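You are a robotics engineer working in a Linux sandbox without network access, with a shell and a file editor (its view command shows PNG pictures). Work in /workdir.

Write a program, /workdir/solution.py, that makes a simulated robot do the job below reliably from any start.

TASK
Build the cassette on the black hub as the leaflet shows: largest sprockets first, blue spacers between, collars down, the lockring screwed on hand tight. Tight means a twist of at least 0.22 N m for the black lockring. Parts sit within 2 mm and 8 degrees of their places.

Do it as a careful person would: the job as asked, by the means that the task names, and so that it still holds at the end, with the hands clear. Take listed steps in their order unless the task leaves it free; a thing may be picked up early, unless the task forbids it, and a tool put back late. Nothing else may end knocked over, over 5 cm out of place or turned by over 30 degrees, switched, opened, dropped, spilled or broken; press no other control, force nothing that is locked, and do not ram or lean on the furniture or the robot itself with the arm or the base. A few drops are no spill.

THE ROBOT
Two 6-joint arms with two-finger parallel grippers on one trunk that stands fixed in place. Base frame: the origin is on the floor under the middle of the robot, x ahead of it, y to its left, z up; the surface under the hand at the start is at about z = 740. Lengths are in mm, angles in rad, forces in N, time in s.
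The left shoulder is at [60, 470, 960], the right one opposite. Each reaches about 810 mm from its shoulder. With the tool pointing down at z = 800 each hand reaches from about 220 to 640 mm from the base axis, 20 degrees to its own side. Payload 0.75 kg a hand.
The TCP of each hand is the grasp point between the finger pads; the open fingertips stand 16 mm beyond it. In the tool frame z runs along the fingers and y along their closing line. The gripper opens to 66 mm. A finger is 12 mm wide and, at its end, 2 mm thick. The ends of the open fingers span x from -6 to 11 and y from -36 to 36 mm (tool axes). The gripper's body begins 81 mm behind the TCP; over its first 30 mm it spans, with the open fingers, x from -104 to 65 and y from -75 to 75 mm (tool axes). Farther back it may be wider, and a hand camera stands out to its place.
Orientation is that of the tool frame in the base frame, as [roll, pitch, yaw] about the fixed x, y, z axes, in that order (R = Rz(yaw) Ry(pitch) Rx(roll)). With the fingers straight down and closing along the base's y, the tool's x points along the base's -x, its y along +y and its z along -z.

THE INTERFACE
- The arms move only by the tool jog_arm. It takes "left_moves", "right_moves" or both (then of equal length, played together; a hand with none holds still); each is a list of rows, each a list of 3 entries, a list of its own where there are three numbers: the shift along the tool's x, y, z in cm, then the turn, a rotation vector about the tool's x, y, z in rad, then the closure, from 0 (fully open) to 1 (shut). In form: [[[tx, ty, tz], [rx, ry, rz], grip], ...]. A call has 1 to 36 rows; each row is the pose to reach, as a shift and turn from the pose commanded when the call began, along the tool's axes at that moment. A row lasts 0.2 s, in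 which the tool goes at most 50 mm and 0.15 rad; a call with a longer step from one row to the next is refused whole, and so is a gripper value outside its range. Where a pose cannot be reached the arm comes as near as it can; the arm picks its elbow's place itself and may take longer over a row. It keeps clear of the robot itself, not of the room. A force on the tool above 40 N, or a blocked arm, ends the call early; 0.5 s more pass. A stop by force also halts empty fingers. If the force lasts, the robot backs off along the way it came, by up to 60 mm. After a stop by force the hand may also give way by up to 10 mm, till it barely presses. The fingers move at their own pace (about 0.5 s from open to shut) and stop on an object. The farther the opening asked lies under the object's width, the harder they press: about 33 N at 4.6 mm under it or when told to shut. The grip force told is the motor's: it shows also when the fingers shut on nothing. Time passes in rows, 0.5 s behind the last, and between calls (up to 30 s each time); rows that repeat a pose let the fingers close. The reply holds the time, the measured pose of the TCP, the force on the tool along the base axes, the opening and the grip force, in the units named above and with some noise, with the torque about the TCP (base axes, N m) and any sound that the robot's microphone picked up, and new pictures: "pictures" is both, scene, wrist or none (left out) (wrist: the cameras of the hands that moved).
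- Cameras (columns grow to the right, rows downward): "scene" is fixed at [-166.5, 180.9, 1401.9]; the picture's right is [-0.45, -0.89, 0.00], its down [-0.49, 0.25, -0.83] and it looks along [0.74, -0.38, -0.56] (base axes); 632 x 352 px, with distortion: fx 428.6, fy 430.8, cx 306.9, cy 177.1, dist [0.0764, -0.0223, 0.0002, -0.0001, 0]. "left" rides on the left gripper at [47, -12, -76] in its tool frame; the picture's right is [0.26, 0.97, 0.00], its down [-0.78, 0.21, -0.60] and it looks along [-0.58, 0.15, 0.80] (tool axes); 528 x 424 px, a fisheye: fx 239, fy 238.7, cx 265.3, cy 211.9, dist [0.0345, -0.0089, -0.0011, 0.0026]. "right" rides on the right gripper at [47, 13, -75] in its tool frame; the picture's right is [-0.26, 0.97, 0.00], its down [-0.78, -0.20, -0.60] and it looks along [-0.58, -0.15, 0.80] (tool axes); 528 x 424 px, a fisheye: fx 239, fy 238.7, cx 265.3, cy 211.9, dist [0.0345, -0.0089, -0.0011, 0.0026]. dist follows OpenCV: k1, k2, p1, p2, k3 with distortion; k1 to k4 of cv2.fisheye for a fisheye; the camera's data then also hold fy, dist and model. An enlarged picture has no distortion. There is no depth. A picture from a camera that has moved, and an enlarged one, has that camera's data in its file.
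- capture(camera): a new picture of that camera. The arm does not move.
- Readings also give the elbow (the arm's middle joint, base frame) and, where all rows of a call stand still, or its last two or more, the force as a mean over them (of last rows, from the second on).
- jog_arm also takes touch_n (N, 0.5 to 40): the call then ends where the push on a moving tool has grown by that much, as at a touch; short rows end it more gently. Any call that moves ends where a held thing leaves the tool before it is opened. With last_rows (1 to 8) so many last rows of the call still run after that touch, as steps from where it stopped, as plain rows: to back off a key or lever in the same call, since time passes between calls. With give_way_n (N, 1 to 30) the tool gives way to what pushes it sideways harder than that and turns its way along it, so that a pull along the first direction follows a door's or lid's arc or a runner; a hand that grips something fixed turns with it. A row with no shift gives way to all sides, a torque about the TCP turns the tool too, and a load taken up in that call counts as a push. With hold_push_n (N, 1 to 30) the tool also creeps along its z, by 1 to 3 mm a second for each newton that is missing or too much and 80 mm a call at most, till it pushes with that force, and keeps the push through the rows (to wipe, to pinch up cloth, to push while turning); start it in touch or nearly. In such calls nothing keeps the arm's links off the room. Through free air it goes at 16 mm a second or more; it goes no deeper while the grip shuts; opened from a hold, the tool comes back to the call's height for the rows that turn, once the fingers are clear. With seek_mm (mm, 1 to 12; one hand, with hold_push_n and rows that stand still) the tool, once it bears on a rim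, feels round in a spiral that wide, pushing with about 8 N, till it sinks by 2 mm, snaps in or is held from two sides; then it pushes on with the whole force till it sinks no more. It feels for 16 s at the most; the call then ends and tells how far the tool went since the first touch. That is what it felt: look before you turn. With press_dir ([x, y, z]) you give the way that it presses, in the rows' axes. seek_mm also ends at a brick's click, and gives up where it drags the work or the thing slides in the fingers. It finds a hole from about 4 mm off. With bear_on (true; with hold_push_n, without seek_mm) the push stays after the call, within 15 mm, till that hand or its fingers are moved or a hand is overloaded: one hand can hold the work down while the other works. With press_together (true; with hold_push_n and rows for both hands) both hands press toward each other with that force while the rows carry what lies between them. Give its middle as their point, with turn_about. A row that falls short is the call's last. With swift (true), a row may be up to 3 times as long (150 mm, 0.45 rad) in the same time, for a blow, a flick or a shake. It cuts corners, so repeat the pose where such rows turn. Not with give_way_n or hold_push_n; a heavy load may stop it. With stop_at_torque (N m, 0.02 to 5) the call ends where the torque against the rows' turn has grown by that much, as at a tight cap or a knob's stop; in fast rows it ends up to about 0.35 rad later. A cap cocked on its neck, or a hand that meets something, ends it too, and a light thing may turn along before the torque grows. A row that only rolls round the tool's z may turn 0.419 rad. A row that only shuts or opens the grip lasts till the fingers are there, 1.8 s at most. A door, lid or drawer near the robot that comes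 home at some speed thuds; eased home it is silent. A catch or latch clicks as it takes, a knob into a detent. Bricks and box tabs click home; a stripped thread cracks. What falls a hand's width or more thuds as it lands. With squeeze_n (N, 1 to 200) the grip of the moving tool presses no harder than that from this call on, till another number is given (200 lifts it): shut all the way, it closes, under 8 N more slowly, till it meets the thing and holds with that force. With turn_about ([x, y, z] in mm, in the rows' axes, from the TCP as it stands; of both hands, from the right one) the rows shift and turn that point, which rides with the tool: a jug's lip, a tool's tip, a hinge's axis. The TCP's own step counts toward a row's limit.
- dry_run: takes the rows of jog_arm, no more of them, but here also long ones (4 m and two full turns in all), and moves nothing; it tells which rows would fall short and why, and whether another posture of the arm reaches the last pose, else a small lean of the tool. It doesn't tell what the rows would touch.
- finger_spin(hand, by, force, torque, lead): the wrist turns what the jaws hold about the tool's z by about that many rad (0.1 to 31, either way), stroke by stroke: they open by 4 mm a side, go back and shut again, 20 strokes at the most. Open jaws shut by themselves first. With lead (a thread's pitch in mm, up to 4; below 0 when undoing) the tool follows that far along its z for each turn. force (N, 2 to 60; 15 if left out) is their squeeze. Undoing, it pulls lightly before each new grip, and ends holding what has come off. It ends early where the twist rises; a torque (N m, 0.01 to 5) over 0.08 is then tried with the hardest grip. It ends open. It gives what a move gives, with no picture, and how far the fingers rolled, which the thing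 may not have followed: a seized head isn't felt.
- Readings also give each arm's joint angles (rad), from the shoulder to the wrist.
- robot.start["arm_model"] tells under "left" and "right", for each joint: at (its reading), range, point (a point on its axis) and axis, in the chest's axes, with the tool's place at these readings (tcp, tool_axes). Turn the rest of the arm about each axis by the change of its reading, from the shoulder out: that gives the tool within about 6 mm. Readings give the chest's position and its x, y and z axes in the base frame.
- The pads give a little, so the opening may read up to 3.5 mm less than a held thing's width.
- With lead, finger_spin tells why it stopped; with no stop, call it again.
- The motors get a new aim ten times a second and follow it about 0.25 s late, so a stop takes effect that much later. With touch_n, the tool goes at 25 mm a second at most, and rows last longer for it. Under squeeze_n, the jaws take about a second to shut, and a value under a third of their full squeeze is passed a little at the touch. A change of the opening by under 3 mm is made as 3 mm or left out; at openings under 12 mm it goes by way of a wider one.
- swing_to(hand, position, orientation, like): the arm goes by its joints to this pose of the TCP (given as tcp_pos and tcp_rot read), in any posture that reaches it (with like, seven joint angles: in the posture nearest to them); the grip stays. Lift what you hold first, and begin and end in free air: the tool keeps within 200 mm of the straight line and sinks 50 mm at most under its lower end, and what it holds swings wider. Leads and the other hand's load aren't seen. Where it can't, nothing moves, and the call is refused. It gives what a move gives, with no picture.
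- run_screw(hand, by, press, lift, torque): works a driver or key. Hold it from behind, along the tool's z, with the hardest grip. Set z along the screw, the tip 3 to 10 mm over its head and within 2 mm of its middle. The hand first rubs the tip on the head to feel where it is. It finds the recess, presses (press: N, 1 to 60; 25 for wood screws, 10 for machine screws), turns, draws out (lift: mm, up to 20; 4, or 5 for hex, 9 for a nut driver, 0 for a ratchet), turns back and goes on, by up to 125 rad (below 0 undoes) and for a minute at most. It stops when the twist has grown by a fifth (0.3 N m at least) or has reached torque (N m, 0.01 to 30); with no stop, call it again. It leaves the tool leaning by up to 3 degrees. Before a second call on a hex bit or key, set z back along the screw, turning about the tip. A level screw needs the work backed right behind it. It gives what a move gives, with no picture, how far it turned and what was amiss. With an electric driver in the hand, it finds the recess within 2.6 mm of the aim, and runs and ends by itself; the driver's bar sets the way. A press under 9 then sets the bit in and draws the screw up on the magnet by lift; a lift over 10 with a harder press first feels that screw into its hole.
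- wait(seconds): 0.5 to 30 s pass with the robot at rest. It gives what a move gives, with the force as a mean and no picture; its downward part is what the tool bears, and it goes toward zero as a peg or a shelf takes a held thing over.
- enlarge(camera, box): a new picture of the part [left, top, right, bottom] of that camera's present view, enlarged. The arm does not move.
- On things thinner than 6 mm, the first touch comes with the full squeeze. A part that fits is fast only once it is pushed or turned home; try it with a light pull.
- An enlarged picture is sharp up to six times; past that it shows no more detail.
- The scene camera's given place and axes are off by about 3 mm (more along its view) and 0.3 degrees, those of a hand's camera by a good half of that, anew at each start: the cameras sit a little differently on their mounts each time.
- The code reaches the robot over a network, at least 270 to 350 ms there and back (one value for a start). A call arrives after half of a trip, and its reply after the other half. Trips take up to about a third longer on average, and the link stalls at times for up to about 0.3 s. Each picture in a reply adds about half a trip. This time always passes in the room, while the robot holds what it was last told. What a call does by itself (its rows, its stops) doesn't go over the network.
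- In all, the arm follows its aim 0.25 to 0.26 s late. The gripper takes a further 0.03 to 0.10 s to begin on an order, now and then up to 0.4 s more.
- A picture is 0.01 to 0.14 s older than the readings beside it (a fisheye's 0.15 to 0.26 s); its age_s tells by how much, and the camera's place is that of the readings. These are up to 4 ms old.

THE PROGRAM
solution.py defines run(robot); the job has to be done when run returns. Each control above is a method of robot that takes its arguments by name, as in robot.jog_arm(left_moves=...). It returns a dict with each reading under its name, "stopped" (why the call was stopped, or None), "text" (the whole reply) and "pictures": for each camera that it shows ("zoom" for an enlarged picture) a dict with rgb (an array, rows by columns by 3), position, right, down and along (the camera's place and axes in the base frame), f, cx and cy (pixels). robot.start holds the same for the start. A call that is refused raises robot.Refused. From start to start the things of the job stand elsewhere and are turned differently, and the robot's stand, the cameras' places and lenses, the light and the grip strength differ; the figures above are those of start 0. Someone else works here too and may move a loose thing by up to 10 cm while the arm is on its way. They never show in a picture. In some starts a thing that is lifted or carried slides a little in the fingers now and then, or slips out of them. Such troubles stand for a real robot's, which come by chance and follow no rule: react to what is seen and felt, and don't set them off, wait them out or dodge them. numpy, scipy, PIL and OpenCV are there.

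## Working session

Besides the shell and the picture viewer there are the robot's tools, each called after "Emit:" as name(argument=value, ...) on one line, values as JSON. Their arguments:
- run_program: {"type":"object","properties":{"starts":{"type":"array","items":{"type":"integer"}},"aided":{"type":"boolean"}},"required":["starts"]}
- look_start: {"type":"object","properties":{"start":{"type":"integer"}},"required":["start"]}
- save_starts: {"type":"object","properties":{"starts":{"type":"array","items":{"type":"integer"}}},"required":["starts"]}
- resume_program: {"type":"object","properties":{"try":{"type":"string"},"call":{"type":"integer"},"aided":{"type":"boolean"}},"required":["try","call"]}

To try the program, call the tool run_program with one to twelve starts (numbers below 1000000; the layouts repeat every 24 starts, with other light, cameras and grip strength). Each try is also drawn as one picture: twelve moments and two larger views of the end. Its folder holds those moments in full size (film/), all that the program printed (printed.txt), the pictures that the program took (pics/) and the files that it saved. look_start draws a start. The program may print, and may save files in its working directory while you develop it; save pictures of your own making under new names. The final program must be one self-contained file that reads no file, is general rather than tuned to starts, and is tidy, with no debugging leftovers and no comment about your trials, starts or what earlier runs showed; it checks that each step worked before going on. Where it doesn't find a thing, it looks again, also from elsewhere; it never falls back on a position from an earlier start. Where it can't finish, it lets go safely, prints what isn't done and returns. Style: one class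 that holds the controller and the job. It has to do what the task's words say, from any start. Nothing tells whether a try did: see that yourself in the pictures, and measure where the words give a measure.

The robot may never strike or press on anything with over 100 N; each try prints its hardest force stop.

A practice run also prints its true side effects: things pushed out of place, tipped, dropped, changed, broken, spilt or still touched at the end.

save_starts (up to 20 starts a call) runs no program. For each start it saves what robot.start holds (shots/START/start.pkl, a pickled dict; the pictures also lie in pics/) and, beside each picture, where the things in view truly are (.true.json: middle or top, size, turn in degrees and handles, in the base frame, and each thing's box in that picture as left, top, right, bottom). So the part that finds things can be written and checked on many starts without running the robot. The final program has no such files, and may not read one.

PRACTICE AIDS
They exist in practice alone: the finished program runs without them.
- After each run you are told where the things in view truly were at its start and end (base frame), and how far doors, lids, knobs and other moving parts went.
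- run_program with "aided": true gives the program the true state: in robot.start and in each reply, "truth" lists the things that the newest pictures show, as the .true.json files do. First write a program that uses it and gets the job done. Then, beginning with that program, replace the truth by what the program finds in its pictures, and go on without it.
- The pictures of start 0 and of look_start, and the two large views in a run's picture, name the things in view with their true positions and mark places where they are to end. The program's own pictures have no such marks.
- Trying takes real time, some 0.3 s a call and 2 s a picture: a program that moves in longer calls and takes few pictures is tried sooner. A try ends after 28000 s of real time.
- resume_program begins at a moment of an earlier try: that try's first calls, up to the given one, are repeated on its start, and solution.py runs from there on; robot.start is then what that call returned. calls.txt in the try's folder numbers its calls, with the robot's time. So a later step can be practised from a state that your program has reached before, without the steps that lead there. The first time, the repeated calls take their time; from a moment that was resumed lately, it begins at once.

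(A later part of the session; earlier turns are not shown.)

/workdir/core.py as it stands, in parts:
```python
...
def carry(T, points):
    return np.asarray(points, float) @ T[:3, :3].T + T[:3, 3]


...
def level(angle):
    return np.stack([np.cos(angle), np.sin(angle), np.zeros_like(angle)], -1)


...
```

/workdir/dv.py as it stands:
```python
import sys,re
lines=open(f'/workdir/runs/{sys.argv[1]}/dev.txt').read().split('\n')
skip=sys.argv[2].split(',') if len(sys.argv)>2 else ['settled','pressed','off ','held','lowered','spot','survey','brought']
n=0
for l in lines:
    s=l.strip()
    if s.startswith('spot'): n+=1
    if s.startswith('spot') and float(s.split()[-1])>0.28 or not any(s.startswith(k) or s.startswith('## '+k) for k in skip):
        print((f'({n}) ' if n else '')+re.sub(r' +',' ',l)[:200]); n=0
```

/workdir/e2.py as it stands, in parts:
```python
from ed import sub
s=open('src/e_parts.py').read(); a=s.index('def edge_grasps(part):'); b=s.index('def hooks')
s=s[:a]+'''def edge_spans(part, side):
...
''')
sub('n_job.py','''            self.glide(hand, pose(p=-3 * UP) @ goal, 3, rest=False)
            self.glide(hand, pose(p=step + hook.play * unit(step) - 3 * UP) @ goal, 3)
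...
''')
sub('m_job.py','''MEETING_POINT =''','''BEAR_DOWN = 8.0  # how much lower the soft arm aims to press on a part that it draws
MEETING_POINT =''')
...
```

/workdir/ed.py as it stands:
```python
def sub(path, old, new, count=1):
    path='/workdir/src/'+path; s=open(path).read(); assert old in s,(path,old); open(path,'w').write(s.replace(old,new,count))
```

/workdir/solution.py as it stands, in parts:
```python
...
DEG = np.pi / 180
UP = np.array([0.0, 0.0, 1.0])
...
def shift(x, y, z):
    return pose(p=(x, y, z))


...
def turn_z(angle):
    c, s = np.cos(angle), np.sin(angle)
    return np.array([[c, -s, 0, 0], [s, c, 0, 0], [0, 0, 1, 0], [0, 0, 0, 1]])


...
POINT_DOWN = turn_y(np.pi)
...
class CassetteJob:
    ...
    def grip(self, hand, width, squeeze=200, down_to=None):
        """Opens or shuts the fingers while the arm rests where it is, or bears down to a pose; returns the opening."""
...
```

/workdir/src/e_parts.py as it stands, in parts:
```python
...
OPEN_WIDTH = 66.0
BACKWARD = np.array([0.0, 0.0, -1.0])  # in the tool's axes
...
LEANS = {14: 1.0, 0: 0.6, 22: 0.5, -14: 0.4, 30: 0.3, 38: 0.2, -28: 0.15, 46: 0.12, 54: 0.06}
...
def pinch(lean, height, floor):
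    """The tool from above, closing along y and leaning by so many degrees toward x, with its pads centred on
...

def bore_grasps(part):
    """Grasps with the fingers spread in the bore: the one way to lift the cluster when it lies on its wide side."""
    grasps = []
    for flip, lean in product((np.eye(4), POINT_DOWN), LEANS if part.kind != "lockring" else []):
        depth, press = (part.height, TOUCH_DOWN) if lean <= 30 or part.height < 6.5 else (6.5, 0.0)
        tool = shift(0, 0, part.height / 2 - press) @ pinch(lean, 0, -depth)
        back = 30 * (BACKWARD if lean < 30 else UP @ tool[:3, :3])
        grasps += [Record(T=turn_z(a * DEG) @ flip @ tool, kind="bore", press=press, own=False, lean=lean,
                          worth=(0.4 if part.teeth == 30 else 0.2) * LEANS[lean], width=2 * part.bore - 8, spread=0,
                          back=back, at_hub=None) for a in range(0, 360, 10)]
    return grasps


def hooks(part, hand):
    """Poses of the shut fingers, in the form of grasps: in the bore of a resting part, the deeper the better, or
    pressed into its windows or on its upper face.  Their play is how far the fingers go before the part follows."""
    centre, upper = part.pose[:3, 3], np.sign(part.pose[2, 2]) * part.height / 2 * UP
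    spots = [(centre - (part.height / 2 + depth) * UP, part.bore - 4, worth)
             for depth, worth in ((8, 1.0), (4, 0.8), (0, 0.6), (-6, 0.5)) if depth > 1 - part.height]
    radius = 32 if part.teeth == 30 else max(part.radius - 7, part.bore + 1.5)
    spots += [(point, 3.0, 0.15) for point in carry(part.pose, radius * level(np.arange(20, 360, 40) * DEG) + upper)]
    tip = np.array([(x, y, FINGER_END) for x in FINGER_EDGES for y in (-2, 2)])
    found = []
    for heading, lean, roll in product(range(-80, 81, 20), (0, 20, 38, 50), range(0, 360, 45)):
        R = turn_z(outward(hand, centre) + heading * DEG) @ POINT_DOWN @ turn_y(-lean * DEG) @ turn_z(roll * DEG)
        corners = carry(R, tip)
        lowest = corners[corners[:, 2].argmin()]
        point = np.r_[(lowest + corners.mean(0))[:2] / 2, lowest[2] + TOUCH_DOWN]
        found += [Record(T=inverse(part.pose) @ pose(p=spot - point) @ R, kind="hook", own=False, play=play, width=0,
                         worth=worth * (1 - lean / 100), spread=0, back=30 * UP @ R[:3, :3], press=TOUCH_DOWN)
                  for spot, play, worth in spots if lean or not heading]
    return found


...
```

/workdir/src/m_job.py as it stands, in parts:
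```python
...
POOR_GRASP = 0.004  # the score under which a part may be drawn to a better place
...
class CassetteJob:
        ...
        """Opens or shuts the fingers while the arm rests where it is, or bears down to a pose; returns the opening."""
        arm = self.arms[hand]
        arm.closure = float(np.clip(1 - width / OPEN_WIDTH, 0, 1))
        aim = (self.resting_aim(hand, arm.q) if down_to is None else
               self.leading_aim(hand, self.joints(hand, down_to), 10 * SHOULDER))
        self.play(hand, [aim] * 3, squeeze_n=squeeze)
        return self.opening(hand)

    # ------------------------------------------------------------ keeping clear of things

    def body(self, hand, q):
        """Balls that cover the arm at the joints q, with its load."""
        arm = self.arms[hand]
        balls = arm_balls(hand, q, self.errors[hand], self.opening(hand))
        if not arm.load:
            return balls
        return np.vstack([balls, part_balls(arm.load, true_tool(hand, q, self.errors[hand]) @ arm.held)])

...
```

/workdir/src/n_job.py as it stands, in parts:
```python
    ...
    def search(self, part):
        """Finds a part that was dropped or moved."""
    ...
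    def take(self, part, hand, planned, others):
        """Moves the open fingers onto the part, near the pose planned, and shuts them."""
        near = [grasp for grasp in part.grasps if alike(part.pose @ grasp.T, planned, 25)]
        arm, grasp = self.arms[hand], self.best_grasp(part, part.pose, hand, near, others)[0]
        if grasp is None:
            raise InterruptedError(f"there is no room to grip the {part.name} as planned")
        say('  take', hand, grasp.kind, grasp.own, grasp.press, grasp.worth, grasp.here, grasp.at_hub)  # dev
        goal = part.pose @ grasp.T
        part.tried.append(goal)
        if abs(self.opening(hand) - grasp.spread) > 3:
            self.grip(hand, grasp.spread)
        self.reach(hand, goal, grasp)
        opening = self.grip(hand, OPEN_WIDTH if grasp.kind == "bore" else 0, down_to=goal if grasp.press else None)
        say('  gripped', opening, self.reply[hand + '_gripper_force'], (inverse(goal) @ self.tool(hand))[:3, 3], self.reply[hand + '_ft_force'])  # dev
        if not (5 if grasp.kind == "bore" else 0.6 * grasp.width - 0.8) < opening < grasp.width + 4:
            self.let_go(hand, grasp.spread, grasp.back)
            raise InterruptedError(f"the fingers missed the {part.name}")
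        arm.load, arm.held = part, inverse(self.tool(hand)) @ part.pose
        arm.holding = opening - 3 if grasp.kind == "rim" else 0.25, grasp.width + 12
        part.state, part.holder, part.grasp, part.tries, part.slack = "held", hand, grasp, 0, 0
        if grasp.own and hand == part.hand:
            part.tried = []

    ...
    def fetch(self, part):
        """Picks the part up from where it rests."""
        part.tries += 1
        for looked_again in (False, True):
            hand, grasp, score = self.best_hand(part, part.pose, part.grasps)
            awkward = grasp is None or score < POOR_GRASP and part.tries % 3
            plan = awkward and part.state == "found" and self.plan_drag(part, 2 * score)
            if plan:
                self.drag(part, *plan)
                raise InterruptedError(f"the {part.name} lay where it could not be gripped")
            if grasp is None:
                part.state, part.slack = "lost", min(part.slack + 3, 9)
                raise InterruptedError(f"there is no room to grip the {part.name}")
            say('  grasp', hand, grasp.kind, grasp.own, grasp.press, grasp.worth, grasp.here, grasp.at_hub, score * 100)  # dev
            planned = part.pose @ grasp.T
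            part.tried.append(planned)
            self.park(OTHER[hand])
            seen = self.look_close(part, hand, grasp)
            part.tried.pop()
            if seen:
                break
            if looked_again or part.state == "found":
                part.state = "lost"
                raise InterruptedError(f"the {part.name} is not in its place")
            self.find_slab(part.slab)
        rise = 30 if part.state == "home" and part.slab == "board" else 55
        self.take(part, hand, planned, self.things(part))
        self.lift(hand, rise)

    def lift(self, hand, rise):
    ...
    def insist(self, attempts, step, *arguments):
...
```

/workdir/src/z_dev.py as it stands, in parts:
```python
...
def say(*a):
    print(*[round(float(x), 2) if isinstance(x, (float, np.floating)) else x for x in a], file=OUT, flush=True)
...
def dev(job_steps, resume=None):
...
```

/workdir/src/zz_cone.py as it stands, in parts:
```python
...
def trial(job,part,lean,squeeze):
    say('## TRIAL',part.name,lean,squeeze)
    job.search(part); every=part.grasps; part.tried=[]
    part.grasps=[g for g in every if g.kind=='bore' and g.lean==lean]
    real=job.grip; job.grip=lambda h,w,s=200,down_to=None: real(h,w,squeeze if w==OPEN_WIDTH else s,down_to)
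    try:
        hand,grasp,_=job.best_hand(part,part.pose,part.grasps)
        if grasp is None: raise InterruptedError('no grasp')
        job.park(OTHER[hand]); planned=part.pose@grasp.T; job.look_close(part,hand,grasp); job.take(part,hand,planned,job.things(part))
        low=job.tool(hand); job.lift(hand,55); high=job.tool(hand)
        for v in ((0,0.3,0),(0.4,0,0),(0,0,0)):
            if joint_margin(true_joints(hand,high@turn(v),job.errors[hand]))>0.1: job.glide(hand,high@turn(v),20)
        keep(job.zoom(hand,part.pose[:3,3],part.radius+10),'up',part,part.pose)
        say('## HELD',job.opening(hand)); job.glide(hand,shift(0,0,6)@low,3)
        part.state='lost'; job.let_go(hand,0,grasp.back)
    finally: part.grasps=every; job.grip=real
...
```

```bash
cd /workdir && python3 - <<'EOF'
from ed import sub
s=open('src/e_parts.py').read()
a=s.index('def bore_grasps'); b=s.index('def hooks')
s=s[:a]+'''def bore_grasps(part):
    """Grasps with the fingers spread in the bore: the one way to lift the cluster when it lies on its wide side."""
    grasps = []
    for flip, lean in product((np.eye(4), POINT_DOWN), LEANS if part.teeth == 30 else []):
        tool = shift(0, 0, part.height / 2) @ pinch(lean, 0, -8.0 if lean <= 30 else -7.0)
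        back = 30 * (BACKWARD if lean < 30 else UP @ tool[:3, :3])
        grasps += [Record(T=turn_z(a * DEG) @ flip @ tool, kind="bore", own=False, worth=0.4 * LEANS[lean], lean=lean,
                          width=2 * part.bore - 6, spread=0, back=back, press=0.0, at_hub=None)
                   for a in range(0, 360, 10)]
    return grasps


'''+s[b:]
open('src/e_parts.py','w').write(s)
sub('n_job.py','''        opening = self.grip(hand, OPEN_WIDTH if grasp.kind == "bore" else 0, down_to=goal if grasp.press else None)
''','''        for width in range(12, 43, 6) if grasp.kind == "bore" else [0]:
            opening = self.grip(hand, width, down_to=goal if grasp.press else None)
            say('   ', width, opening, self.reply[hand + '_ft_force'])  # dev
''')
s=open('src/zz_cone.py').read()
s=s[:s.index('PLAN=')]+'''PLAN=[(0,(300,-70),1,[(0,200),(14,200),(22,200),(30,200),(38,200),(46,200),(54,200)])]
run=dev(probe)
'''
s=s.replace("job.search(part)\nPLAN","job.insist(4,job.mount,part)\nPLAN")
open('src/zz_cone.py','w').write(s)
EOF
python3 build.py src/z_dev.py src/zz_cone.py && tail -16 solution.py
```

```text
    if part.state=='lost': job.search(part)
    if part.state in ('home','found'): job.fetch(part)
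def probe(job):
    for hand in SIDE: job.fix_aim(hand, job.arms[hand].q)
    job.insist(4,job.survey); job.insist(4,job.find_hub)
    for k,at,up,specs in PLAN:
        part=job.parts[k]
        job.insist(3,regain,job,part); lay(job,part,at,up); job.park('left'); mark(job,'laid')
        for spec in specs:
            try: trial(job,part,*spec)
            except InterruptedError as e:
                say('TROUBLE',e); part.state='lost'
                with suppress(InterruptedError): job.back_off()
        job.insist(4,job.mount,part)
PLAN=[(0,(300,-70),1,[(0,200),(14,200),(22,200),(30,200),(38,200),(46,200),(54,200)])]
run=dev(probe)
```

Emit:
run_program(starts=[10,7], aided=true)

```text
start 10: the program ran to its end; ended at 749 s after 321 calls; force stops 0; side effects: none; picture: runs/044_start10/film.png
truly, at the start (base frame, mm): sprocket cluster middle [509.0, 31.0, 812.0], turned 124.0 degrees; blue spacer middle [348.0, -185.0, 763.0], turned -80.0 degrees; twenty-one-tooth sprocket middle [483.0, 108.0, 794.0], turned 17.0 degrees; blue spacer middle [376.0, -353.0, 763.0], turned -80.0 degrees; nineteen-tooth sprocket middle [518.0, -7.0, 790.0], turned 17.0 degrees; blue spacer middle [445.0, -255.0, 763.0], turned -80.0 degrees; seventeen-tooth sprocket middle [472.0, 147.0, 786.0], turned 17.0 degrees; fifteen-tooth sprocket middle [495.0, 70.0, 782.0], turned 14.0 degrees; thirteen-tooth sprocket middle [430.0, -171.0, 764.0], turned -80.0 degrees; eleven-tooth sprocket middle [362.0, -269.0, 764.0], turned -80.0 degrees; black lockring middle [459.0, -339.0, 757.0], turned -80.0 degrees; tall red riser middle [460.0, 690.0, 750.0], turned -90.0 degrees; black freehub body middle [500.0, 615.0, 760.0], turned -90.0 degrees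; white arm cup middle [465.0, 777.0, 750.0], turned -90.0 degrees; new ratchet ring middle [470.0, 550.0, 744.0], turned -90.0 degrees; short silver riser middle [580.0, 690.0, 745.0], turned -90.0 degrees
truly, at the end (base frame, mm): sprocket cluster middle [510.0, -105.0, 868.0], turned -10.0 degrees; blue spacer middle [348.0, -185.0, 763.0], turned -80.0 degrees; twenty-one-tooth sprocket middle [483.0, 107.0, 794.0], turned 17.0 degrees; blue spacer middle [376.0, -353.0, 763.0], turned -80.0 degrees; nineteen-tooth sprocket middle [518.0, -7.0, 790.0], turned 18.0 degrees; blue spacer middle [445.0, -255.0, 763.0], turned -80.0 degrees; seventeen-tooth sprocket middle [472.0, 146.0, 786.0], turned 17.0 degrees; fifteen-tooth sprocket middle [495.0, 70.0, 782.0], turned -18.0 degrees; thirteen-tooth sprocket middle [430.0, -171.0, 764.0], turned -80.0 degrees; eleven-tooth sprocket middle [362.0, -269.0, 764.0], turned -80.0 degrees; black lockring middle [459.0, -339.0, 757.0], turned -80.0 degrees; peg board middle [403.0, -262.0, 752.0], turned -80.0 degrees; sprocket holder middle [497.0, 70.0, 759.0], turned -73.0 degrees; cassette leaflet middle [756.0, -48.0, 873.0], turned -84.0 degrees; new ratchet ring middle [470.0, 550.0, 744.0], turned -90.0 degrees; black freehub body middle [500.0, 615.0, 760.0], turned -90.0 degrees

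start 7: the program ran to its end; ended at 913 s after 382 calls; force stops 1, the hardest at 40 N; side effects: none; picture: runs/044_start7/film.png
truly, at the start (base frame, mm): sprocket cluster middle [495.0, 50.0, 812.0], turned 78.0 degrees; blue spacer middle [465.0, -273.0, 763.0], turned -86.0 degrees; twenty-one-tooth sprocket middle [511.0, 130.0, 794.0], turned -12.0 degrees; blue spacer middle [476.0, -443.0, 763.0], turned -86.0 degrees; nineteen-tooth sprocket middle [485.0, 13.0, 790.0], turned -12.0 degrees; blue spacer middle [554.0, -352.0, 763.0], turned -86.0 degrees; seventeen-tooth sprocket middle [520.0, 169.0, 786.0], turned -12.0 degrees; fifteen-tooth sprocket middle [504.0, 91.0, 782.0], turned -102.0 degrees; thirteen-tooth sprocket middle [549.0, -268.0, 764.0], turned -86.0 degrees; eleven-tooth sprocket middle [470.0, -358.0, 764.0], turned -86.0 degrees; black lockring middle [560.0, -437.0, 757.0], turned -86.0 degrees; sprocket holder middle [504.0, 90.0, 759.0], turned -102.0 degrees
truly, at the end (base frame, mm): sprocket cluster middle [510.0, -105.0, 868.0], turned -130.0 degrees; blue spacer middle [465.0, -273.0, 763.0], turned -86.0 degrees; twenty-one-tooth sprocket middle [511.0, 129.0, 794.0], turned -12.0 degrees; blue spacer middle [476.0, -443.0, 763.0], turned -86.0 degrees; nineteen-tooth sprocket middle [485.0, 12.0, 790.0], turned -12.0 degrees; blue spacer middle [554.0, -352.0, 763.0], turned -86.0 degrees; seventeen-tooth sprocket middle [520.0, 168.0, 786.0], turned -12.0 degrees; fifteen-tooth sprocket middle [505.0, 90.0, 782.0], turned 171.0 degrees; thirteen-tooth sprocket middle [549.0, -268.0, 764.0], turned -86.0 degrees; eleven-tooth sprocket middle [470.0, -358.0, 764.0], turned -86.0 degrees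; black lockring middle [560.0, -437.0, 757.0], turned -86.0 degrees; peg board middle [512.0, -355.0, 752.0], turned -86.0 degrees; sprocket holder middle [504.0, 90.0, 759.0], turned -102.0 degrees; cassette leaflet middle [775.0, -29.0, 873.0], turned -101.0 degrees
```

```bash
cd /workdir && for s in 10 7; do python3 dv.py 044_start$s | grep -v -E "spot|close|confirm|^ (12|18|36) " | cut -c1-200; done
```

```text
hub [ 511.23 -104.71 897.01] [1.34 1.36 0.01] [ 0. 0. -0.17] 0.77
 grasp left face True 0.0 1.0 0.32 0.35 34.17
 take left face True 0.0 1.0 0.29 0.35
 0 10.2 [-6.3, 12.3, -0.5]
 gripped 10.2 22.6 [ 1.13 0.07 -0.4 ] [-6.3, 12.3, -0.5]
## laid call 58 t 170.4 real 141
## TRIAL sprocket cluster 0 200
 take right bore False 0.0 0.24 0.69 None
 24 22.2 [-1.8, -2.8, 1.3]
 30 22.5 [-1.8, -3.2, -1.9]
 42 22.5 [-1.9, -3.3, -2.6]
 gripped 22.5 0.0 [-0.45 -1.12 -1.29] [-1.9, -3.3, -2.6]
## HELD 22.5
## TRIAL sprocket cluster 14 200
 take right bore False 0.0 0.4 0.76 None
 24 21.9 [2.3, 1.3, -0.1]
 30 21.9 [3.3, 3.6, -0.5]
 42 21.9 [4.3, 3.5, -1.2]
 gripped 21.9 0.0 [-0.5 -0.13 -0.26] [4.3, 3.5, -1.2]
## HELD 21.9
## TRIAL sprocket cluster 22 200
 take right bore False 0.0 0.2 0.72 None
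 24 21.6 [-0.2, 0.6, 0.6]
 30 21.9 [1.8, 1.2, -1.1]
 42 21.9 [0.8, 1.2, -0.7]
 gripped 21.9 0.1 [-1.07 -0.56 -0.59] [0.8, 1.2, -0.7]
## HELD 21.9
## TRIAL sprocket cluster 30 200
 take right bore False 0.0 0.12 0.7 None
 24 20.7 [-1.5, -0.8, -0.6]
 30 21.0 [0.3, 1.1, -0.9]
 42 22.5 [0.8, -0.4, -0.1]
 gripped 22.5 0.0 [-1.5 -0.48 -1.7 ] [0.8, -0.4, -0.1]
## HELD 22.8
## TRIAL sprocket cluster 38 200
 take right bore False 0.0 0.08 0.64 None
 24 21.6 [1.1, 0.8, 1.9]
 30 22.5 [1.2, -0.4, 4.1]
 42 23.1 [-0.4, 0.4, 0.1]
 gripped 23.1 0.0 [-2.8 -0.89 -0.51] [-0.4, 0.4, 0.1]
TROUBLE the sprocket cluster left the fingers
## TRIAL sprocket cluster 46 200
 take right bore False 0.0 0.05 0.5 None
 24 18.6 [0.1, 1.7, 0.0]
 30 18.9 [-0.1, 1.2, 0.6]
 42 19.5 [2.3, 3.1, -1.6]
 gripped 19.5 0.0 [-0.97 0.32 -0.69] [2.3, 3.1, -1.6]
## HELD 20.4
## TRIAL sprocket cluster 54 200
 take right bore False 0.0 0.02 0.02 None
 24 20.4 [3.0, 12.6, -1.9]
 30 22.8 [0.5, 2.6, 0.1]
 42 23.1 [0.7, 0.8, -0.9]
 gripped 23.1 0.0 [-2.86 0.15 -2.06] [0.7, 0.8, -0.9]
TROUBLE the sprocket cluster left the fingers
 grasp right bore False 0.0 0.4 0.75 None 5.99
 take right bore False 0.0 0.4 0.75 None
 24 22.2 [-1.2, -2.9, 0.6]
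 30 22.2 [1.8, 1.0, -1.0]
 42 22.2 [-1.5, -3.1, -2.6]
 gripped 22.2 0.0 [ 0.35 -0.14 -0.96] [-1.5, -3.1, -2.6]
 meeting left face True 1.0 0.94 0.34 0.44 [ 39.63 21.59 107.05 87.49 49.44 -106.13]
 take left face True 0.0 1.0 0.94 0.34
 0 10.8 [0.4, -0.8, 0.0]
 gripped 10.8 21.9 [0.21 0.56 0.4 ] [0.4, -0.8, 0.0]
 wide 0.49
 seat [ 0.06 -0.03 0.11] [-0.14 -0.05 -0.16] 0.5 hub [-0.43 -0.5 -0.29] 0.68
## done sprocket cluster call 321 t 748.6 real 652
## end call 321 t 748.6 real 652

hub [ 512.65 -102.64 898.4 ] [-0.56 2.53 1.4 ] [ 0. 0. -0.01] 0.78
 grasp left face True 0.0 1.0 0.56 0.36 40.21
 take left face True 0.0 1.0 0.58 0.36
 0 10.0 [0.2, 2.2, -0.5]
 gripped 10.0 33.0 [-0.77 -0.84 1. ] [0.2, 2.2, -0.5]
## laid call 58 t 170.0 real 142
## TRIAL sprocket cluster 0 200
 take right bore False 0.0 0.24 0.71 None
 24 18.2 [-0.3, -2.0, -2.3]
 30 18.2 [-2.4, -1.1, -2.1]
 42 18.4 [-0.9, -0.6, -2.2]
 gripped 18.4 0.3 [ 1.34 -0.65 -0.42] [-0.9, -0.6, -2.2]
## HELD 18.6
## TRIAL sprocket cluster 14 200
 take right bore False 0.0 0.4 0.76 None
 24 20.9 [-2.5, -6.1, -1.3]
 30 20.9 [-2.6, -4.3, -2.4]
 42 20.9 [-1.8, -3.9, -2.7]
 gripped 20.9 0.1 [-1.02 -1.45 -0.22] [-1.8, -3.9, -2.7]
## HELD 21.0
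## TRIAL sprocket cluster 22 200
 take right bore False 0.0 0.2 0.71 None
 24 19.4 [2.3, 1.7, 1.5]
call 134 jog_arm t 341.7 STOP stopped in row 3 (right hand): the force on the tool passed its limit at 40 N (the readings are from after the stop); the commanded pose is now the measured one [] [299.1
TROUBLE stopped in row 3 (right hand): the force on the tool passed its limit at 40 N (the readings are from after the stop); the commanded pose is now the measured one
## TRIAL sprocket cluster 30 200
 take right bore False 0.0 0.12 0.56 None
 24 21.4 [-4.0, -3.0, 0.4]
 30 21.8 [-3.4, -3.2, -0.5]
 42 29.2 [-1.0, -1.0, -1.1]
 gripped 29.2 0.1 [-3.15 0.54 -5.01] [-1.0, -1.0, -1.1]
TROUBLE the sprocket cluster left the fingers
## TRIAL sprocket cluster 38 200
 take right bore False 0.0 0.08 0.69 None
 24 21.0 [-0.3, 0.5, 1.0]
 30 21.0 [-1.1, 0.0, -0.8]
 42 21.0 [-1.7, -0.3, -1.4]
 gripped 21.0 0.0 [ 1.19 -0.63 -1.11] [-1.7, -0.3, -1.4]
## HELD 21.1
## TRIAL sprocket cluster 46 200
 take right bore False 0.0 0.05 0.64 None
 24 24.0 [5.0, 4.0, 2.7]
 30 30.0 [3.7, 2.6, 2.5]
 42 41.9 [4.2, 3.3, 2.5]
 gripped 41.9 0.0 [-6.53 -7.33 -5.79] [4.2, 3.3, 2.5]
TROUBLE the fingers missed the sprocket cluster
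## TRIAL sprocket cluster 54 200
 take right bore False 0.0 0.02 0.06 None
 24 8.9 [0.7, 1.8, -1.9]
 30 8.9 [-8.0, -10.2, 0.1]
 42 8.9 [-7.6, -9.9, 0.1]
 gripped 8.9 0.0 [ 0.59 -0.27 -1.53] [-7.6, -9.9, 0.1]
TROUBLE the sprocket cluster left the fingers
 grasp right wall False 0.0 0.5 0.85 None 8.53
 take right wall False 0.0 0.5 0.85 None
 0 45.2 [0.3, 1.9, -0.3]
 gripped 45.2 32.9 [ 0.45 -0.39 -0.3 ] [0.3, 1.9, -0.3]
 meeting left face True 1.0 0.85 0.36 0.46 [ 64.83 20.17 89.85 -25.38 59.99 -103.55]
 take left face True 0.0 1.0 0.84 0.36
 0 10.1 [-0.1, -0.9, 0.9]
 gripped 10.1 32.8 [-0.14 0.4 -0.38] [-0.1, -0.9, 0.9]
 wide 0.56
 seat [-0.27 0.33 0.13] [-0.09 0.21 0.03] 0.55 hub [-0. -0.84 -0.76] 0.69
## done sprocket cluster call 382 t 912.3 real 979
## end call 382 t 912.3 real 979
```

```bash
cd /workdir && python3 - <<'EOF'
from ed import sub
sub('n_job.py','''        for width in range(12, 43, 6) if grasp.kind == "bore" else [0]:
            opening = self.grip(hand, width, down_to=goal if grasp.press else None)
            say('   ', width, opening, self.reply[hand + '_ft_force'])  # dev
''','''        opening = self.spread(hand) if grasp.kind == "bore" else self.grip(hand, 0, down_to=goal if grasp.press else None)
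''')
sub('n_job.py','''        arm.holding = opening - 3 if grasp.kind == "rim" else 0.25, grasp.width + 12
''','''        arm.holding = {"rim": (opening - 3, np.inf), "bore": (0, opening + 3)}.get(grasp.kind, (0.25, np.inf))
''')
sub('m_job.py','''    # ------------------------------------------------------------ keeping clear of things
''','''    def spread(self, hand):
        """Opens the fingers in small steps till they press on a bore; returns the opening."""
        for width in range(12, 37, 3):
            if self.grip(hand, width) < width - 4:
                break
        return self.opening(hand)

    # ------------------------------------------------------------ keeping clear of things
''')
sub('e_parts.py','''    for flip, lean in product((np.eye(4), POINT_DOWN), LEANS if part.teeth == 30 else []):
''','''    for flip, lean in product((np.eye(4), POINT_DOWN), [lean for lean in LEANS if lean < 50 and part.teeth == 30]):
''')
sub('e_parts.py',''' worth=0.4 * LEANS[lean], lean=lean,''',''' worth=0.4 * LEANS[lean],''')
sub('e_parts.py','''    """Poses of the shut fingers, in the form of grasps: in the bore of a resting part, the deeper the better, or
    pressed into its windows or on its upper face.  Their play is how far the fingers go before the part follows."""''',
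'''    """Poses of the shut fingers, in the form of grasps: in the bore of a resting part, the deeper the better, or
    pressed on the upper face of a light one.  Their play is how far the fingers go before the part follows."""''')
sub('e_parts.py','''    radius = 32 if part.teeth == 30 else max(part.radius - 7, part.bore + 1.5)
    spots += [(point, 3.0, 0.15) for point in carry(part.pose, radius * level(np.arange(20, 360, 40) * DEG) + upper)]
''','''    ring = max(part.radius - 7, part.bore + 1.5) * level(np.arange(20, 360, 40) * DEG) + upper
    spots += [(point, 3.0, 0.15) for point in carry(part.pose, ring) if part.mass < 0.1]
''')
sub('n_job.py','''            awkward = grasp is None or score < POOR_GRASP and part.tries % 3
''','''            awkward = grasp is None or score < POOR_GRASP and grasp.kind != "bore" and part.tries % 3
''')
sub('n_job.py','''        rise = 30 if part.state == "home" and part.slab == "board" else 55
''','''        rise = 30 if part.state == "home" and part.slab == "board" else 55
        if part.state == "found":
            part.state = "lost"  # a grasp that fails may move it
''')
EOF
python3 build.py src/z_dev.py src/zz_far.py; cat t_all.py; (timeout 550 python3 t_all.py 0 2 > a.txt 2>&1 &  timeout 550 python3 t_all.py 1 2 > b.txt 2>&1; wait); cat a.txt b.txt | grep -i cluster | cut -c1-250
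```

```text
from dbg import *
import glob,re,time,sys,os
def cases():
  for f in sorted(glob.glob('runs/0[23]*/dev.txt')):
    run=f.split('/')[1]; name=None; seen=[]
    if int(run[:3])<25 or run.startswith('036') or not os.path.exists(f'runs/{run}/log.pkl'): continue
    for l in open(f):
      m_=re.match(r'TROUBLE the (.*) left the fingers',l)
      if m_: name=m_.group(1)
      m_=re.match(r'\s+confirm \[(.*)\] \[(.*)\] (.*)',l)
      if m_ and name and float(m_.group(3))>0.4:
        c,n=(np.array(m_.group(k).split(),float) for k in (1,2))
        if c[2]<850 and all(np.linalg.norm(c-o)>15 or nm!=name for o,nm in seen): yield run,name,c,n
        seen.append((c,name)); name=None
def job_for(run,name):
  D=pickle.load(open(f'runs/{run}/log.pkl','rb')); j=CassetteJob.__new__(CassetteJob)
  j.errors,j.places,j.hub=D['errors'],D['places'],D['hub']; j.parts=cassette_parts()
  for s in ('board','holder'): j.put_slab(s,j.places[s])
  for p in j.parts:
    if p.name==name: return j,p
    j.count_as_fitted(p,0)
def outcome(j,p,c,nv,steps=8):
  p.state,p.pose,p.tried,p.tries,p.slack='found',by_normal(c,nv),[],0,0; out=[]
  for k in range(steps):
    p.tries+=1; t0=time.time()
    h,g,s=j.best_hand(p,p.pose,p.grasps)
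    pl=(g is None or s<POOR_GRASP and p.tries%3) and j.plan_drag(p,2*s)
    if pl:
      out.append('drag(%s %s lean%d %dmm %.0fs)'%(pl[0][0],'bore' if pl[1].play else 'top',np.arccos(-(p.pose@pl[1].T)[2,2])/DEG+.5,np.linalg.norm(pl[2]),time.time()-t0))
      p.pose=pose(p=pl[2])@p.pose
    elif g: return out+['%s %s lean%d %.4f'%(h[0],g.kind,np.arccos(-(p.pose@g.T)[2,2])/DEG+.5,s)]
    else: out.append('none'); p.slack=min(p.slack+3,9)
  return out+['FAIL']
if __name__=='__main__':
  C=list(cases()); pickle.dump(C,open('v/cases.pkl','wb'))
  for run,name,c,n in C[int(sys.argv[1])::int(sys.argv[2])]:
    j,p=job_for(run,name); print(run,name[:14].ljust(14),c.round(),n,*outcome(j,p,c,n),flush=True)
```

```bash
cd /workdir && head -20 a.txt b.txt | cut -c1-250
```

```text
==> a.txt <==
031_start3 sprocket clust [520.  42. 812.] [ 0.07 -1.    0.02] l face lean48 0.3646
031_start3 21-tooth sproc [514. 127. 778.] [ 0.05 -0.57  0.82] drag(l bore lean20 25mm 2s) l face lean71 0.3562
031_start3 19-tooth sproc [522. -41. 772.] [0.01 0.13 0.99] drag(l bore lean50 80mm 2s) l wall lean16 0.0218
031_start3 17-tooth sproc [502. 206. 747.] [-0.01  0.18  0.98] l wall lean4 0.0264
031_start3 13-tooth sproc [ 520. -222.  751.] [0.35 0.31 0.88] r rim lean13 0.1325
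031_start9 sprocket clust [477.  51. 811.] [ 0.36 -0.93 -0.02] l face lean37 0.3848
031_start9 21-tooth sproc [551. 199. 756.] [-0.21 -0.28  0.94] l wall lean29 0.0272
031_start9 19-tooth sproc [439. -81. 762.] [0.26 0.07 0.96] drag(r bore lean20 25mm 3s) r wall lean23 0.0047
031_start9 17-tooth sproc [461. 250. 741.] [-0.  0.  1.] l wall lean0 0.0118
031_start9 11-tooth sproc [ 379. -181.  759.] [0.33 0.16 0.93] r rim lean15 0.1773
032_start12 sprocket clust [611.  -2. 745.] [-0.  0. -1.] l wall lean46 0.0003
033_start12 first spacer   [ 429. -200.  764.] [-0. -0.  1.] r rim lean14 0.8223
033_start12 second spacer  [ 386. -152.  741.] [-0. -0.  1.] r rim lean14 0.3954
033_start12 17-tooth sproc [447. 256. 746.] [0.03 0.17 0.99] l wall lean4 0.0193
033_start12 11-tooth sproc [ 417. -138.  742.] [ 0.  0. -1.] r rim lean22 0.0094
033_start7 sprocket clust [612.   5. 744.] [-0. -0. -1.] l wall lean46 0.0000
033_start7 21-tooth sproc [509. 131. 794.] [ 0.2   0.98 -0.  ] l face lean37 0.3862
033_start7 19-tooth sproc [486.  14. 790.] [ 0.19  0.98 -0.04] l face lean44 0.3964
033_start7 17-tooth sproc [513. 172. 769.] [0. 0. 1.] l wall lean14 0.0349
033_start7 lockring       [ 493. -268.  765.] [-0.47 -0.07 -0.88] r rim lean15 0.0513

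==> b.txt <==
031_start3 first spacer   [ 430. -289.  763.] [ 0. -0.  1.] r rim lean14 0.9071
031_start3 second spacer  [ 557. -260.  746.] [0.26 0.15 0.95] r rim lean4 0.4080
031_start3 third spacer   [ 507. -438.  758.] [-0.32  0.19  0.93] r rim lean8 0.7887
031_start3 15-tooth sproc [515.  81. 781.] [ 0.05 -1.   -0.01] l face lean44 0.3571
031_start3 11-tooth sproc [ 482. -324.  751.] [ 0. -0.  1.] r rim lean14 0.4447
031_start9 first spacer   [370. -98. 763.] [-0.46 -0.07  0.88] r rim lean14 0.8438
031_start9 second spacer  [ 420. -184.  761.] [-0.35 -0.26  0.9 ] r rim lean14 0.2859
031_start9 third spacer   [ 395. -264.  760.] [0.32 0.22 0.92] r rim lean10 0.8787
031_start9 15-tooth sproc [470. 229. 748.] [-0.02 -0.18 -0.98] l rim lean9 0.0227
031_start9 lockring       [ 457. -256.  755.] [0. 0. 1.] r rim lean14 0.8714
033_start12 sprocket clust [615.  16. 743.] [ 0.  0. -1.] drag(l bore lean50 80mm 1s) l wall lean14 0.0079
033_start12 21-tooth sproc [454. 170. 776.] [-0.09 -0.57  0.82] l wall lean5 0.0079
033_start12 19-tooth sproc [ 251. -266.  742.] [-0.   -0.01  1.  ] r wall lean1 0.0169
033_start12 15-tooth sproc [ 520. -218.  762.] [ 0.48 -0.1   0.87] r wall lean26 0.0169
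033_start12 lockring       [ 356. -465.  746.] [-0.  0. -1.] r rim lean14 0.0369
033_start7 first spacer   [ 217. -168.  744.] [-0.    0.01  1.  ] r rim lean14 0.4288
033_start7 second spacer  [ 593. -169.  741.] [ 0.   -0.01  1.  ] r rim lean23 0.0042
033_start7 third spacer   [ 314. -104.  743.] [ 0.01 -0.    1.  ] r rim lean13 0.4259
033_start7 13-tooth sproc [ 512. -205.  743.] [ 0. -0.  1.] r rim lean30 0.1278
034_start12 sprocket clust [604.  55. 744.] [-0.    0.01 -1.  ] drag(l bore lean38 50mm 1s) l wall lean14 0.0107
```

Emit:
run_program(starts=[12,21,7,3], aided=true)

```text
start 12: the program ran to its end; ended at 389 s after 152 calls; force stops 0; side effects: none; picture: runs/045_start12/film.png
truly, at the start (base frame, mm): sprocket cluster middle [424.0, 81.0, 812.0], turned 80.0 degrees; blue spacer middle [424.0, -206.0, 763.0], turned -103.0 degrees; twenty-one-tooth sprocket middle [436.0, 161.0, 794.0], turned -10.0 degrees; blue spacer middle [385.0, -371.0, 763.0], turned -103.0 degrees; nineteen-tooth sprocket middle [415.0, 43.0, 790.0], turned -10.0 degrees; blue spacer middle [486.0, -308.0, 763.0], turned -103.0 degrees; seventeen-tooth sprocket middle [444.0, 201.0, 786.0], turned -10.0 degrees; fifteen-tooth sprocket middle [431.0, 122.0, 782.0], turned -100.0 degrees; thirteen-tooth sprocket middle [506.0, -225.0, 764.0], turned -103.0 degrees; eleven-tooth sprocket middle [405.0, -288.0, 764.0], turned -103.0 degrees; black lockring middle [466.0, -391.0, 757.0], turned -103.0 degrees; sprocket holder middle [431.0, 122.0, 759.0], turned -100.0 degrees; peg board middle [445.0, -298.0, 752.0], turned -103.0 degrees; yellow scrap tray middle [620.0, 290.0, 755.0], turned -90.0 degrees
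truly, at the end (base frame, mm): sprocket cluster middle [595.0, 165.0, 745.0], turned -98.0 degrees; blue spacer middle [424.0, -206.0, 763.0], turned -103.0 degrees; twenty-one-tooth sprocket middle [436.0, 161.0, 794.0], turned -10.0 degrees; blue spacer middle [385.0, -371.0, 763.0], turned -103.0 degrees; nineteen-tooth sprocket middle [415.0, 43.0, 790.0], turned -10.0 degrees; blue spacer middle [486.0, -308.0, 763.0], turned -103.0 degrees; seventeen-tooth sprocket middle [444.0, 200.0, 786.0], turned -10.0 degrees; fifteen-tooth sprocket middle [432.0, 121.0, 782.0], turned 173.0 degrees; thirteen-tooth sprocket middle [506.0, -225.0, 764.0], turned -103.0 degrees; eleven-tooth sprocket middle [405.0, -288.0, 764.0], turned -103.0 degrees; black lockring middle [466.0, -391.0, 757.0], turned -103.0 degrees; yellow scrap tray middle [620.0, 328.0, 755.0], turned -93.0 degrees; sprocket holder middle [431.0, 121.0, 759.0], turned -100.0 degrees; cassette leaflet middle [773.0, -13.0, 873.0], turned -85.0 degrees; hub service leaflet middle [834.0, 435.0, 873.0], turned -90.0 degrees; peg board middle [445.0, -298.0, 752.0], turned -103.0 degrees
Trouble: the sprocket cluster left the fingers
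Trouble: there is no room to grip the sprocket cluster as planned
Trouble: there is no room to grip the sprocket cluster as planned
Trouble: there is no room to grip the sprocket cluster as planned
Trouble: there is no room to grip the sprocket cluster as planned
Trouble: there is no room to grip the sprocket cluster as planned
Trouble: there is no room to grip the sprocket cluster as planned
Trouble: there is no room to grip the sprocket cluster as planned
Trouble: there is no room to grip the sprocket cluster as planned
Trouble: there is no room to grip the sprocket cluster as planned
Traceback (most recent call last):
  File "solution.py", line 2083, in run
    job_steps(job)
    ~~~~~~~~~^^^^^
  File "solution.py", line 2125, in probe
    job.insist(10,regain,job,part)
    ~~~~~~~~~~^^^^^^^^^^^^^^^^^^^^
  File "solution.py", line 2008, in insist
    raise RuntimeError(reason)
RuntimeError: there is no room to grip the sprocket cluster as planned

start 21: the program ran to its end; ended at 895 s after 348 calls; force stops 0; side effects: none; picture: runs/045_start21/film.png
truly, at the start (base frame, mm): sprocket cluster middle [465.0, 49.0, 812.0], turned 108.0 degrees; blue spacer middle [408.0, -244.0, 763.0], turned -100.0 degrees; twenty-one-tooth sprocket middle [438.0, 125.0, 794.0], turned 18.0 degrees; blue spacer middle [379.0, -411.0, 763.0], turned -100.0 degrees; nineteen-tooth sprocket middle [476.0, 11.0, 790.0], turned 18.0 degrees; blue spacer middle [476.0, -341.0, 763.0], turned -100.0 degrees; seventeen-tooth sprocket middle [426.0, 163.0, 786.0], turned 18.0 degrees; fifteen-tooth sprocket middle [452.0, 88.0, 782.0], turned -72.0 degrees; thirteen-tooth sprocket middle [491.0, -258.0, 764.0], turned -100.0 degrees; eleven-tooth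 sprocket middle [393.0, -327.0, 764.0], turned -100.0 degrees; black lockring middle [462.0, -425.0, 757.0], turned -100.0 degrees; sprocket holder middle [452.0, 88.0, 759.0], turned -72.0 degrees; peg board middle [435.0, -334.0, 752.0], turned -100.0 degrees
truly, at the end (base frame, mm): sprocket cluster middle [510.0, -105.0, 868.0], turned 110.0 degrees; blue spacer middle [595.0, -237.0, 741.0], turned 162.0 degrees; twenty-one-tooth sprocket middle [442.0, 127.0, 794.0], turned -162.0 degrees; blue spacer middle [379.0, -411.0, 763.0], turned -100.0 degrees; nineteen-tooth sprocket middle [480.0, 13.0, 790.0], turned -162.0 degrees; blue spacer middle [476.0, -341.0, 763.0], turned -100.0 degrees; seventeen-tooth sprocket middle [426.0, 163.0, 786.0], turned 18.0 degrees; fifteen-tooth sprocket middle [453.0, 88.0, 782.0], turned -139.0 degrees; thirteen-tooth sprocket middle [491.0, -258.0, 764.0], turned -100.0 degrees; eleven-tooth sprocket middle [393.0, -327.0, 764.0], turned -100.0 degrees; black lockring middle [462.0, -425.0, 757.0], turned -100.0 degrees; peg board middle [435.0, -334.0, 752.0], turned -100.0 degrees; cassette leaflet middle [793.0, -211.0, 873.0], turned -95.0 degrees; sprocket holder middle [453.0, 88.0, 759.0], turned -71.0 degrees; new ratchet ring middle [470.0, 550.0, 744.0], turned -90.0 degrees; black freehub body middle [500.0, 615.0, 760.0], turned -90.0 degrees
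Trouble: the sprocket cluster left the fingers
Trouble: there is no room to grip the first spacer as planned
Trouble: there is no room to grip the first spacer as planned
Trouble: there is no room to grip the first spacer as planned
Trouble: there is no room to grip the first spacer as planned
Trouble: there is no room to grip the first spacer as planned
Trouble: there is no room to grip the first spacer as planned
Trouble: there is no room to grip the first spacer as planned
Trouble: there is no room to grip the first spacer as planned
Trouble: there is no room to grip the first spacer as planned
Trouble: there is no room to grip the first spacer as planned
Traceback (most recent call last):
  File "solution.py", line 2083, in run
    job_steps(job)
    ~~~~~~~~~^^^^^
  File "solution.py", line 2125, in probe
    job.insist(10,regain,job,part)
    ~~~~~~~~~~^^^^^^^^^^^^^^^^^^^^
  File "solution.py", line 2008, in insist
    raise RuntimeError(reason)
RuntimeError: there is no room to grip the first spacer as planned

start 7: the program ran to its end; ended at 567 s after 210 calls; force stops 0; side effects: none; picture: runs/045_start7/film.png
truly, at the start (base frame, mm): sprocket cluster middle [495.0, 50.0, 812.0], turned 78.0 degrees; blue spacer middle [465.0, -273.0, 763.0], turned -86.0 degrees; twenty-one-tooth sprocket middle [511.0, 130.0, 794.0], turned -12.0 degrees; blue spacer middle [476.0, -443.0, 763.0], turned -86.0 degrees; nineteen-tooth sprocket middle [485.0, 13.0, 790.0], turned -12.0 degrees; blue spacer middle [554.0, -352.0, 763.0], turned -86.0 degrees; seventeen-tooth sprocket middle [520.0, 169.0, 786.0], turned -12.0 degrees; fifteen-tooth sprocket middle [504.0, 91.0, 782.0], turned -102.0 degrees; thirteen-tooth sprocket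 middle [549.0, -268.0, 764.0], turned -86.0 degrees; eleven-tooth sprocket middle [470.0, -358.0, 764.0], turned -86.0 degrees; black lockring middle [560.0, -437.0, 757.0], turned -86.0 degrees; sprocket holder middle [504.0, 90.0, 759.0], turned -102.0 degrees
truly, at the end (base frame, mm): sprocket cluster middle [554.0, 105.0, 797.0], turned -116.0 degrees; blue spacer middle [465.0, -273.0, 763.0], turned -86.0 degrees; twenty-one-tooth sprocket middle [509.0, 131.0, 794.0], turned -40.0 degrees; blue spacer middle [476.0, -443.0, 763.0], turned -86.0 degrees; nineteen-tooth sprocket middle [485.0, 12.0, 790.0], turned -11.0 degrees; blue spacer middle [554.0, -352.0, 763.0], turned -86.0 degrees; seventeen-tooth sprocket middle [519.0, 168.0, 786.0], turned -12.0 degrees; fifteen-tooth sprocket middle [505.0, 89.0, 782.0], turned 174.0 degrees; thirteen-tooth sprocket middle [549.0, -268.0, 764.0], turned -86.0 degrees; eleven-tooth sprocket middle [470.0, -358.0, 764.0], turned -86.0 degrees; black lockring middle [560.0, -437.0, 757.0], turned -86.0 degrees; peg board middle [512.0, -355.0, 752.0], turned -86.0 degrees; sprocket holder middle [504.0, 90.0, 759.0], turned -102.0 degrees; cassette leaflet middle [775.0, -29.0, 873.0], turned -101.0 degrees
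Traceback (most recent call last):
  File "solution.py", line 2083, in run
    job_steps(job)
    ~~~~~~~~~^^^^^
  File "solution.py", line 2125, in probe
    job.insist(10,regain,job,part)
    ~~~~~~~~~~^^^^^^^^^^^^^^^^^^^^
  File "solution.py", line 2003, in insist
    return step(*arguments)
  File "solution.py", line 2105, in regain
    if part.state=='lost': job.search(part)
                           ~~~~~~~~~~^^^^^^
  File "solution.py", line 1451, in search
    for view, rough in self.sightings(part):
                       ~~~~~~~~~~~~~~^^^^^^
  File "solution.py", line 1421, in sightings
    view = self.zoom(hand, point + 15 * UP, part.radius + 50)
  File "solution.py", line 2115, in zoom
    if count[0]>130: raise RuntimeError('probe: too many pictures')
                     ^^^^^^^^^^^^^^^^^^^^^^^^^^^^^^^^^^^^^^^^^^^^^^
RuntimeError: probe: too many pictures

start 3: the program ran to its end; ended at 789 s after 316 calls; force stops 0; side effects: cs t21 is still touched; picture: runs/045_start3/film.png
truly, at the start (base frame, mm): sprocket cluster middle [522.0, 44.0, 812.0], turned 95.0 degrees; blue spacer middle [434.0, -287.0, 763.0], turned -61.0 degrees; twenty-one-tooth sprocket middle [513.0, 124.0, 794.0], turned 5.0 degrees; blue spacer middle [517.0, -435.0, 763.0], turned -61.0 degrees; nineteen-tooth sprocket middle [523.0, 5.0, 790.0], turned 5.0 degrees; blue spacer middle [549.0, -320.0, 763.0], turned -61.0 degrees; seventeen-tooth sprocket middle [510.0, 164.0, 786.0], turned 5.0 degrees; fifteen-tooth sprocket middle [518.0, 85.0, 782.0], turned -85.0 degrees; thirteen-tooth sprocket middle [507.0, -246.0, 764.0], turned -61.0 degrees; eleven-tooth sprocket middle [475.0, -361.0, 764.0], turned -61.0 degrees; black lockring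 middle [590.0, -394.0, 757.0], turned -61.0 degrees; sprocket holder middle [518.0, 85.0, 759.0], turned -85.0 degrees
truly, at the end (base frame, mm): sprocket cluster middle [510.0, -105.0, 868.0], turned 110.0 degrees; blue spacer middle [650.0, -252.0, 741.0], turned -111.0 degrees; twenty-one-tooth sprocket middle [217.0, 98.0, 784.0], turned 8.0 degrees; blue spacer middle [517.0, -435.0, 763.0], turned -61.0 degrees; nineteen-tooth sprocket middle [523.0, 5.0, 790.0], turned 5.0 degrees; blue spacer middle [549.0, -320.0, 763.0], turned -61.0 degrees; seventeen-tooth sprocket middle [512.0, 165.0, 785.0], turned -175.0 degrees; fifteen-tooth sprocket middle [517.0, 85.0, 782.0], turned -21.0 degrees; thirteen-tooth sprocket middle [507.0, -246.0, 764.0], turned -61.0 degrees; eleven-tooth sprocket middle [475.0, -361.0, 764.0], turned -61.0 degrees; black lockring middle [590.0, -394.0, 757.0], turned -61.0 degrees; peg board middle [512.0, -340.0, 752.0], turned -61.0 degrees; cassette leaflet middle [783.0, -109.0, 873.0], turned -94.0 degrees; sprocket holder middle [518.0, 85.0, 759.0], turned -85.0 degrees
Trouble: the fingers missed the sprocket cluster
Trouble: there is no room to grip the first spacer as planned
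Trouble: there is no room to grip the first spacer as planned
Trouble: there is no room to grip the first spacer as planned
Trouble: there is no room to grip the first spacer as planned
Trouble: there is no room to grip the first spacer as planned
Trouble: there is no room to grip the first spacer as planned
Trouble: there is no room to grip the first spacer as planned
Trouble: there is no room to grip the first spacer as planned
Trouble: there is no room to grip the first spacer as planned
Trouble: there is no room to grip the first spacer as planned
Traceback (most recent call last):
  File "solution.py", line 2083, in run
    job_steps(job)
    ~~~~~~~~~^^^^^
  File "solution.py", line 2125, in probe
    job.insist(10,regain,job,part)
    ~~~~~~~~~~^^^^^^^^^^^^^^^^^^^^
  File "solution.py", line 2008, in insist
    raise RuntimeError(reason)
RuntimeError: there is no room to grip the first spacer as planned
```

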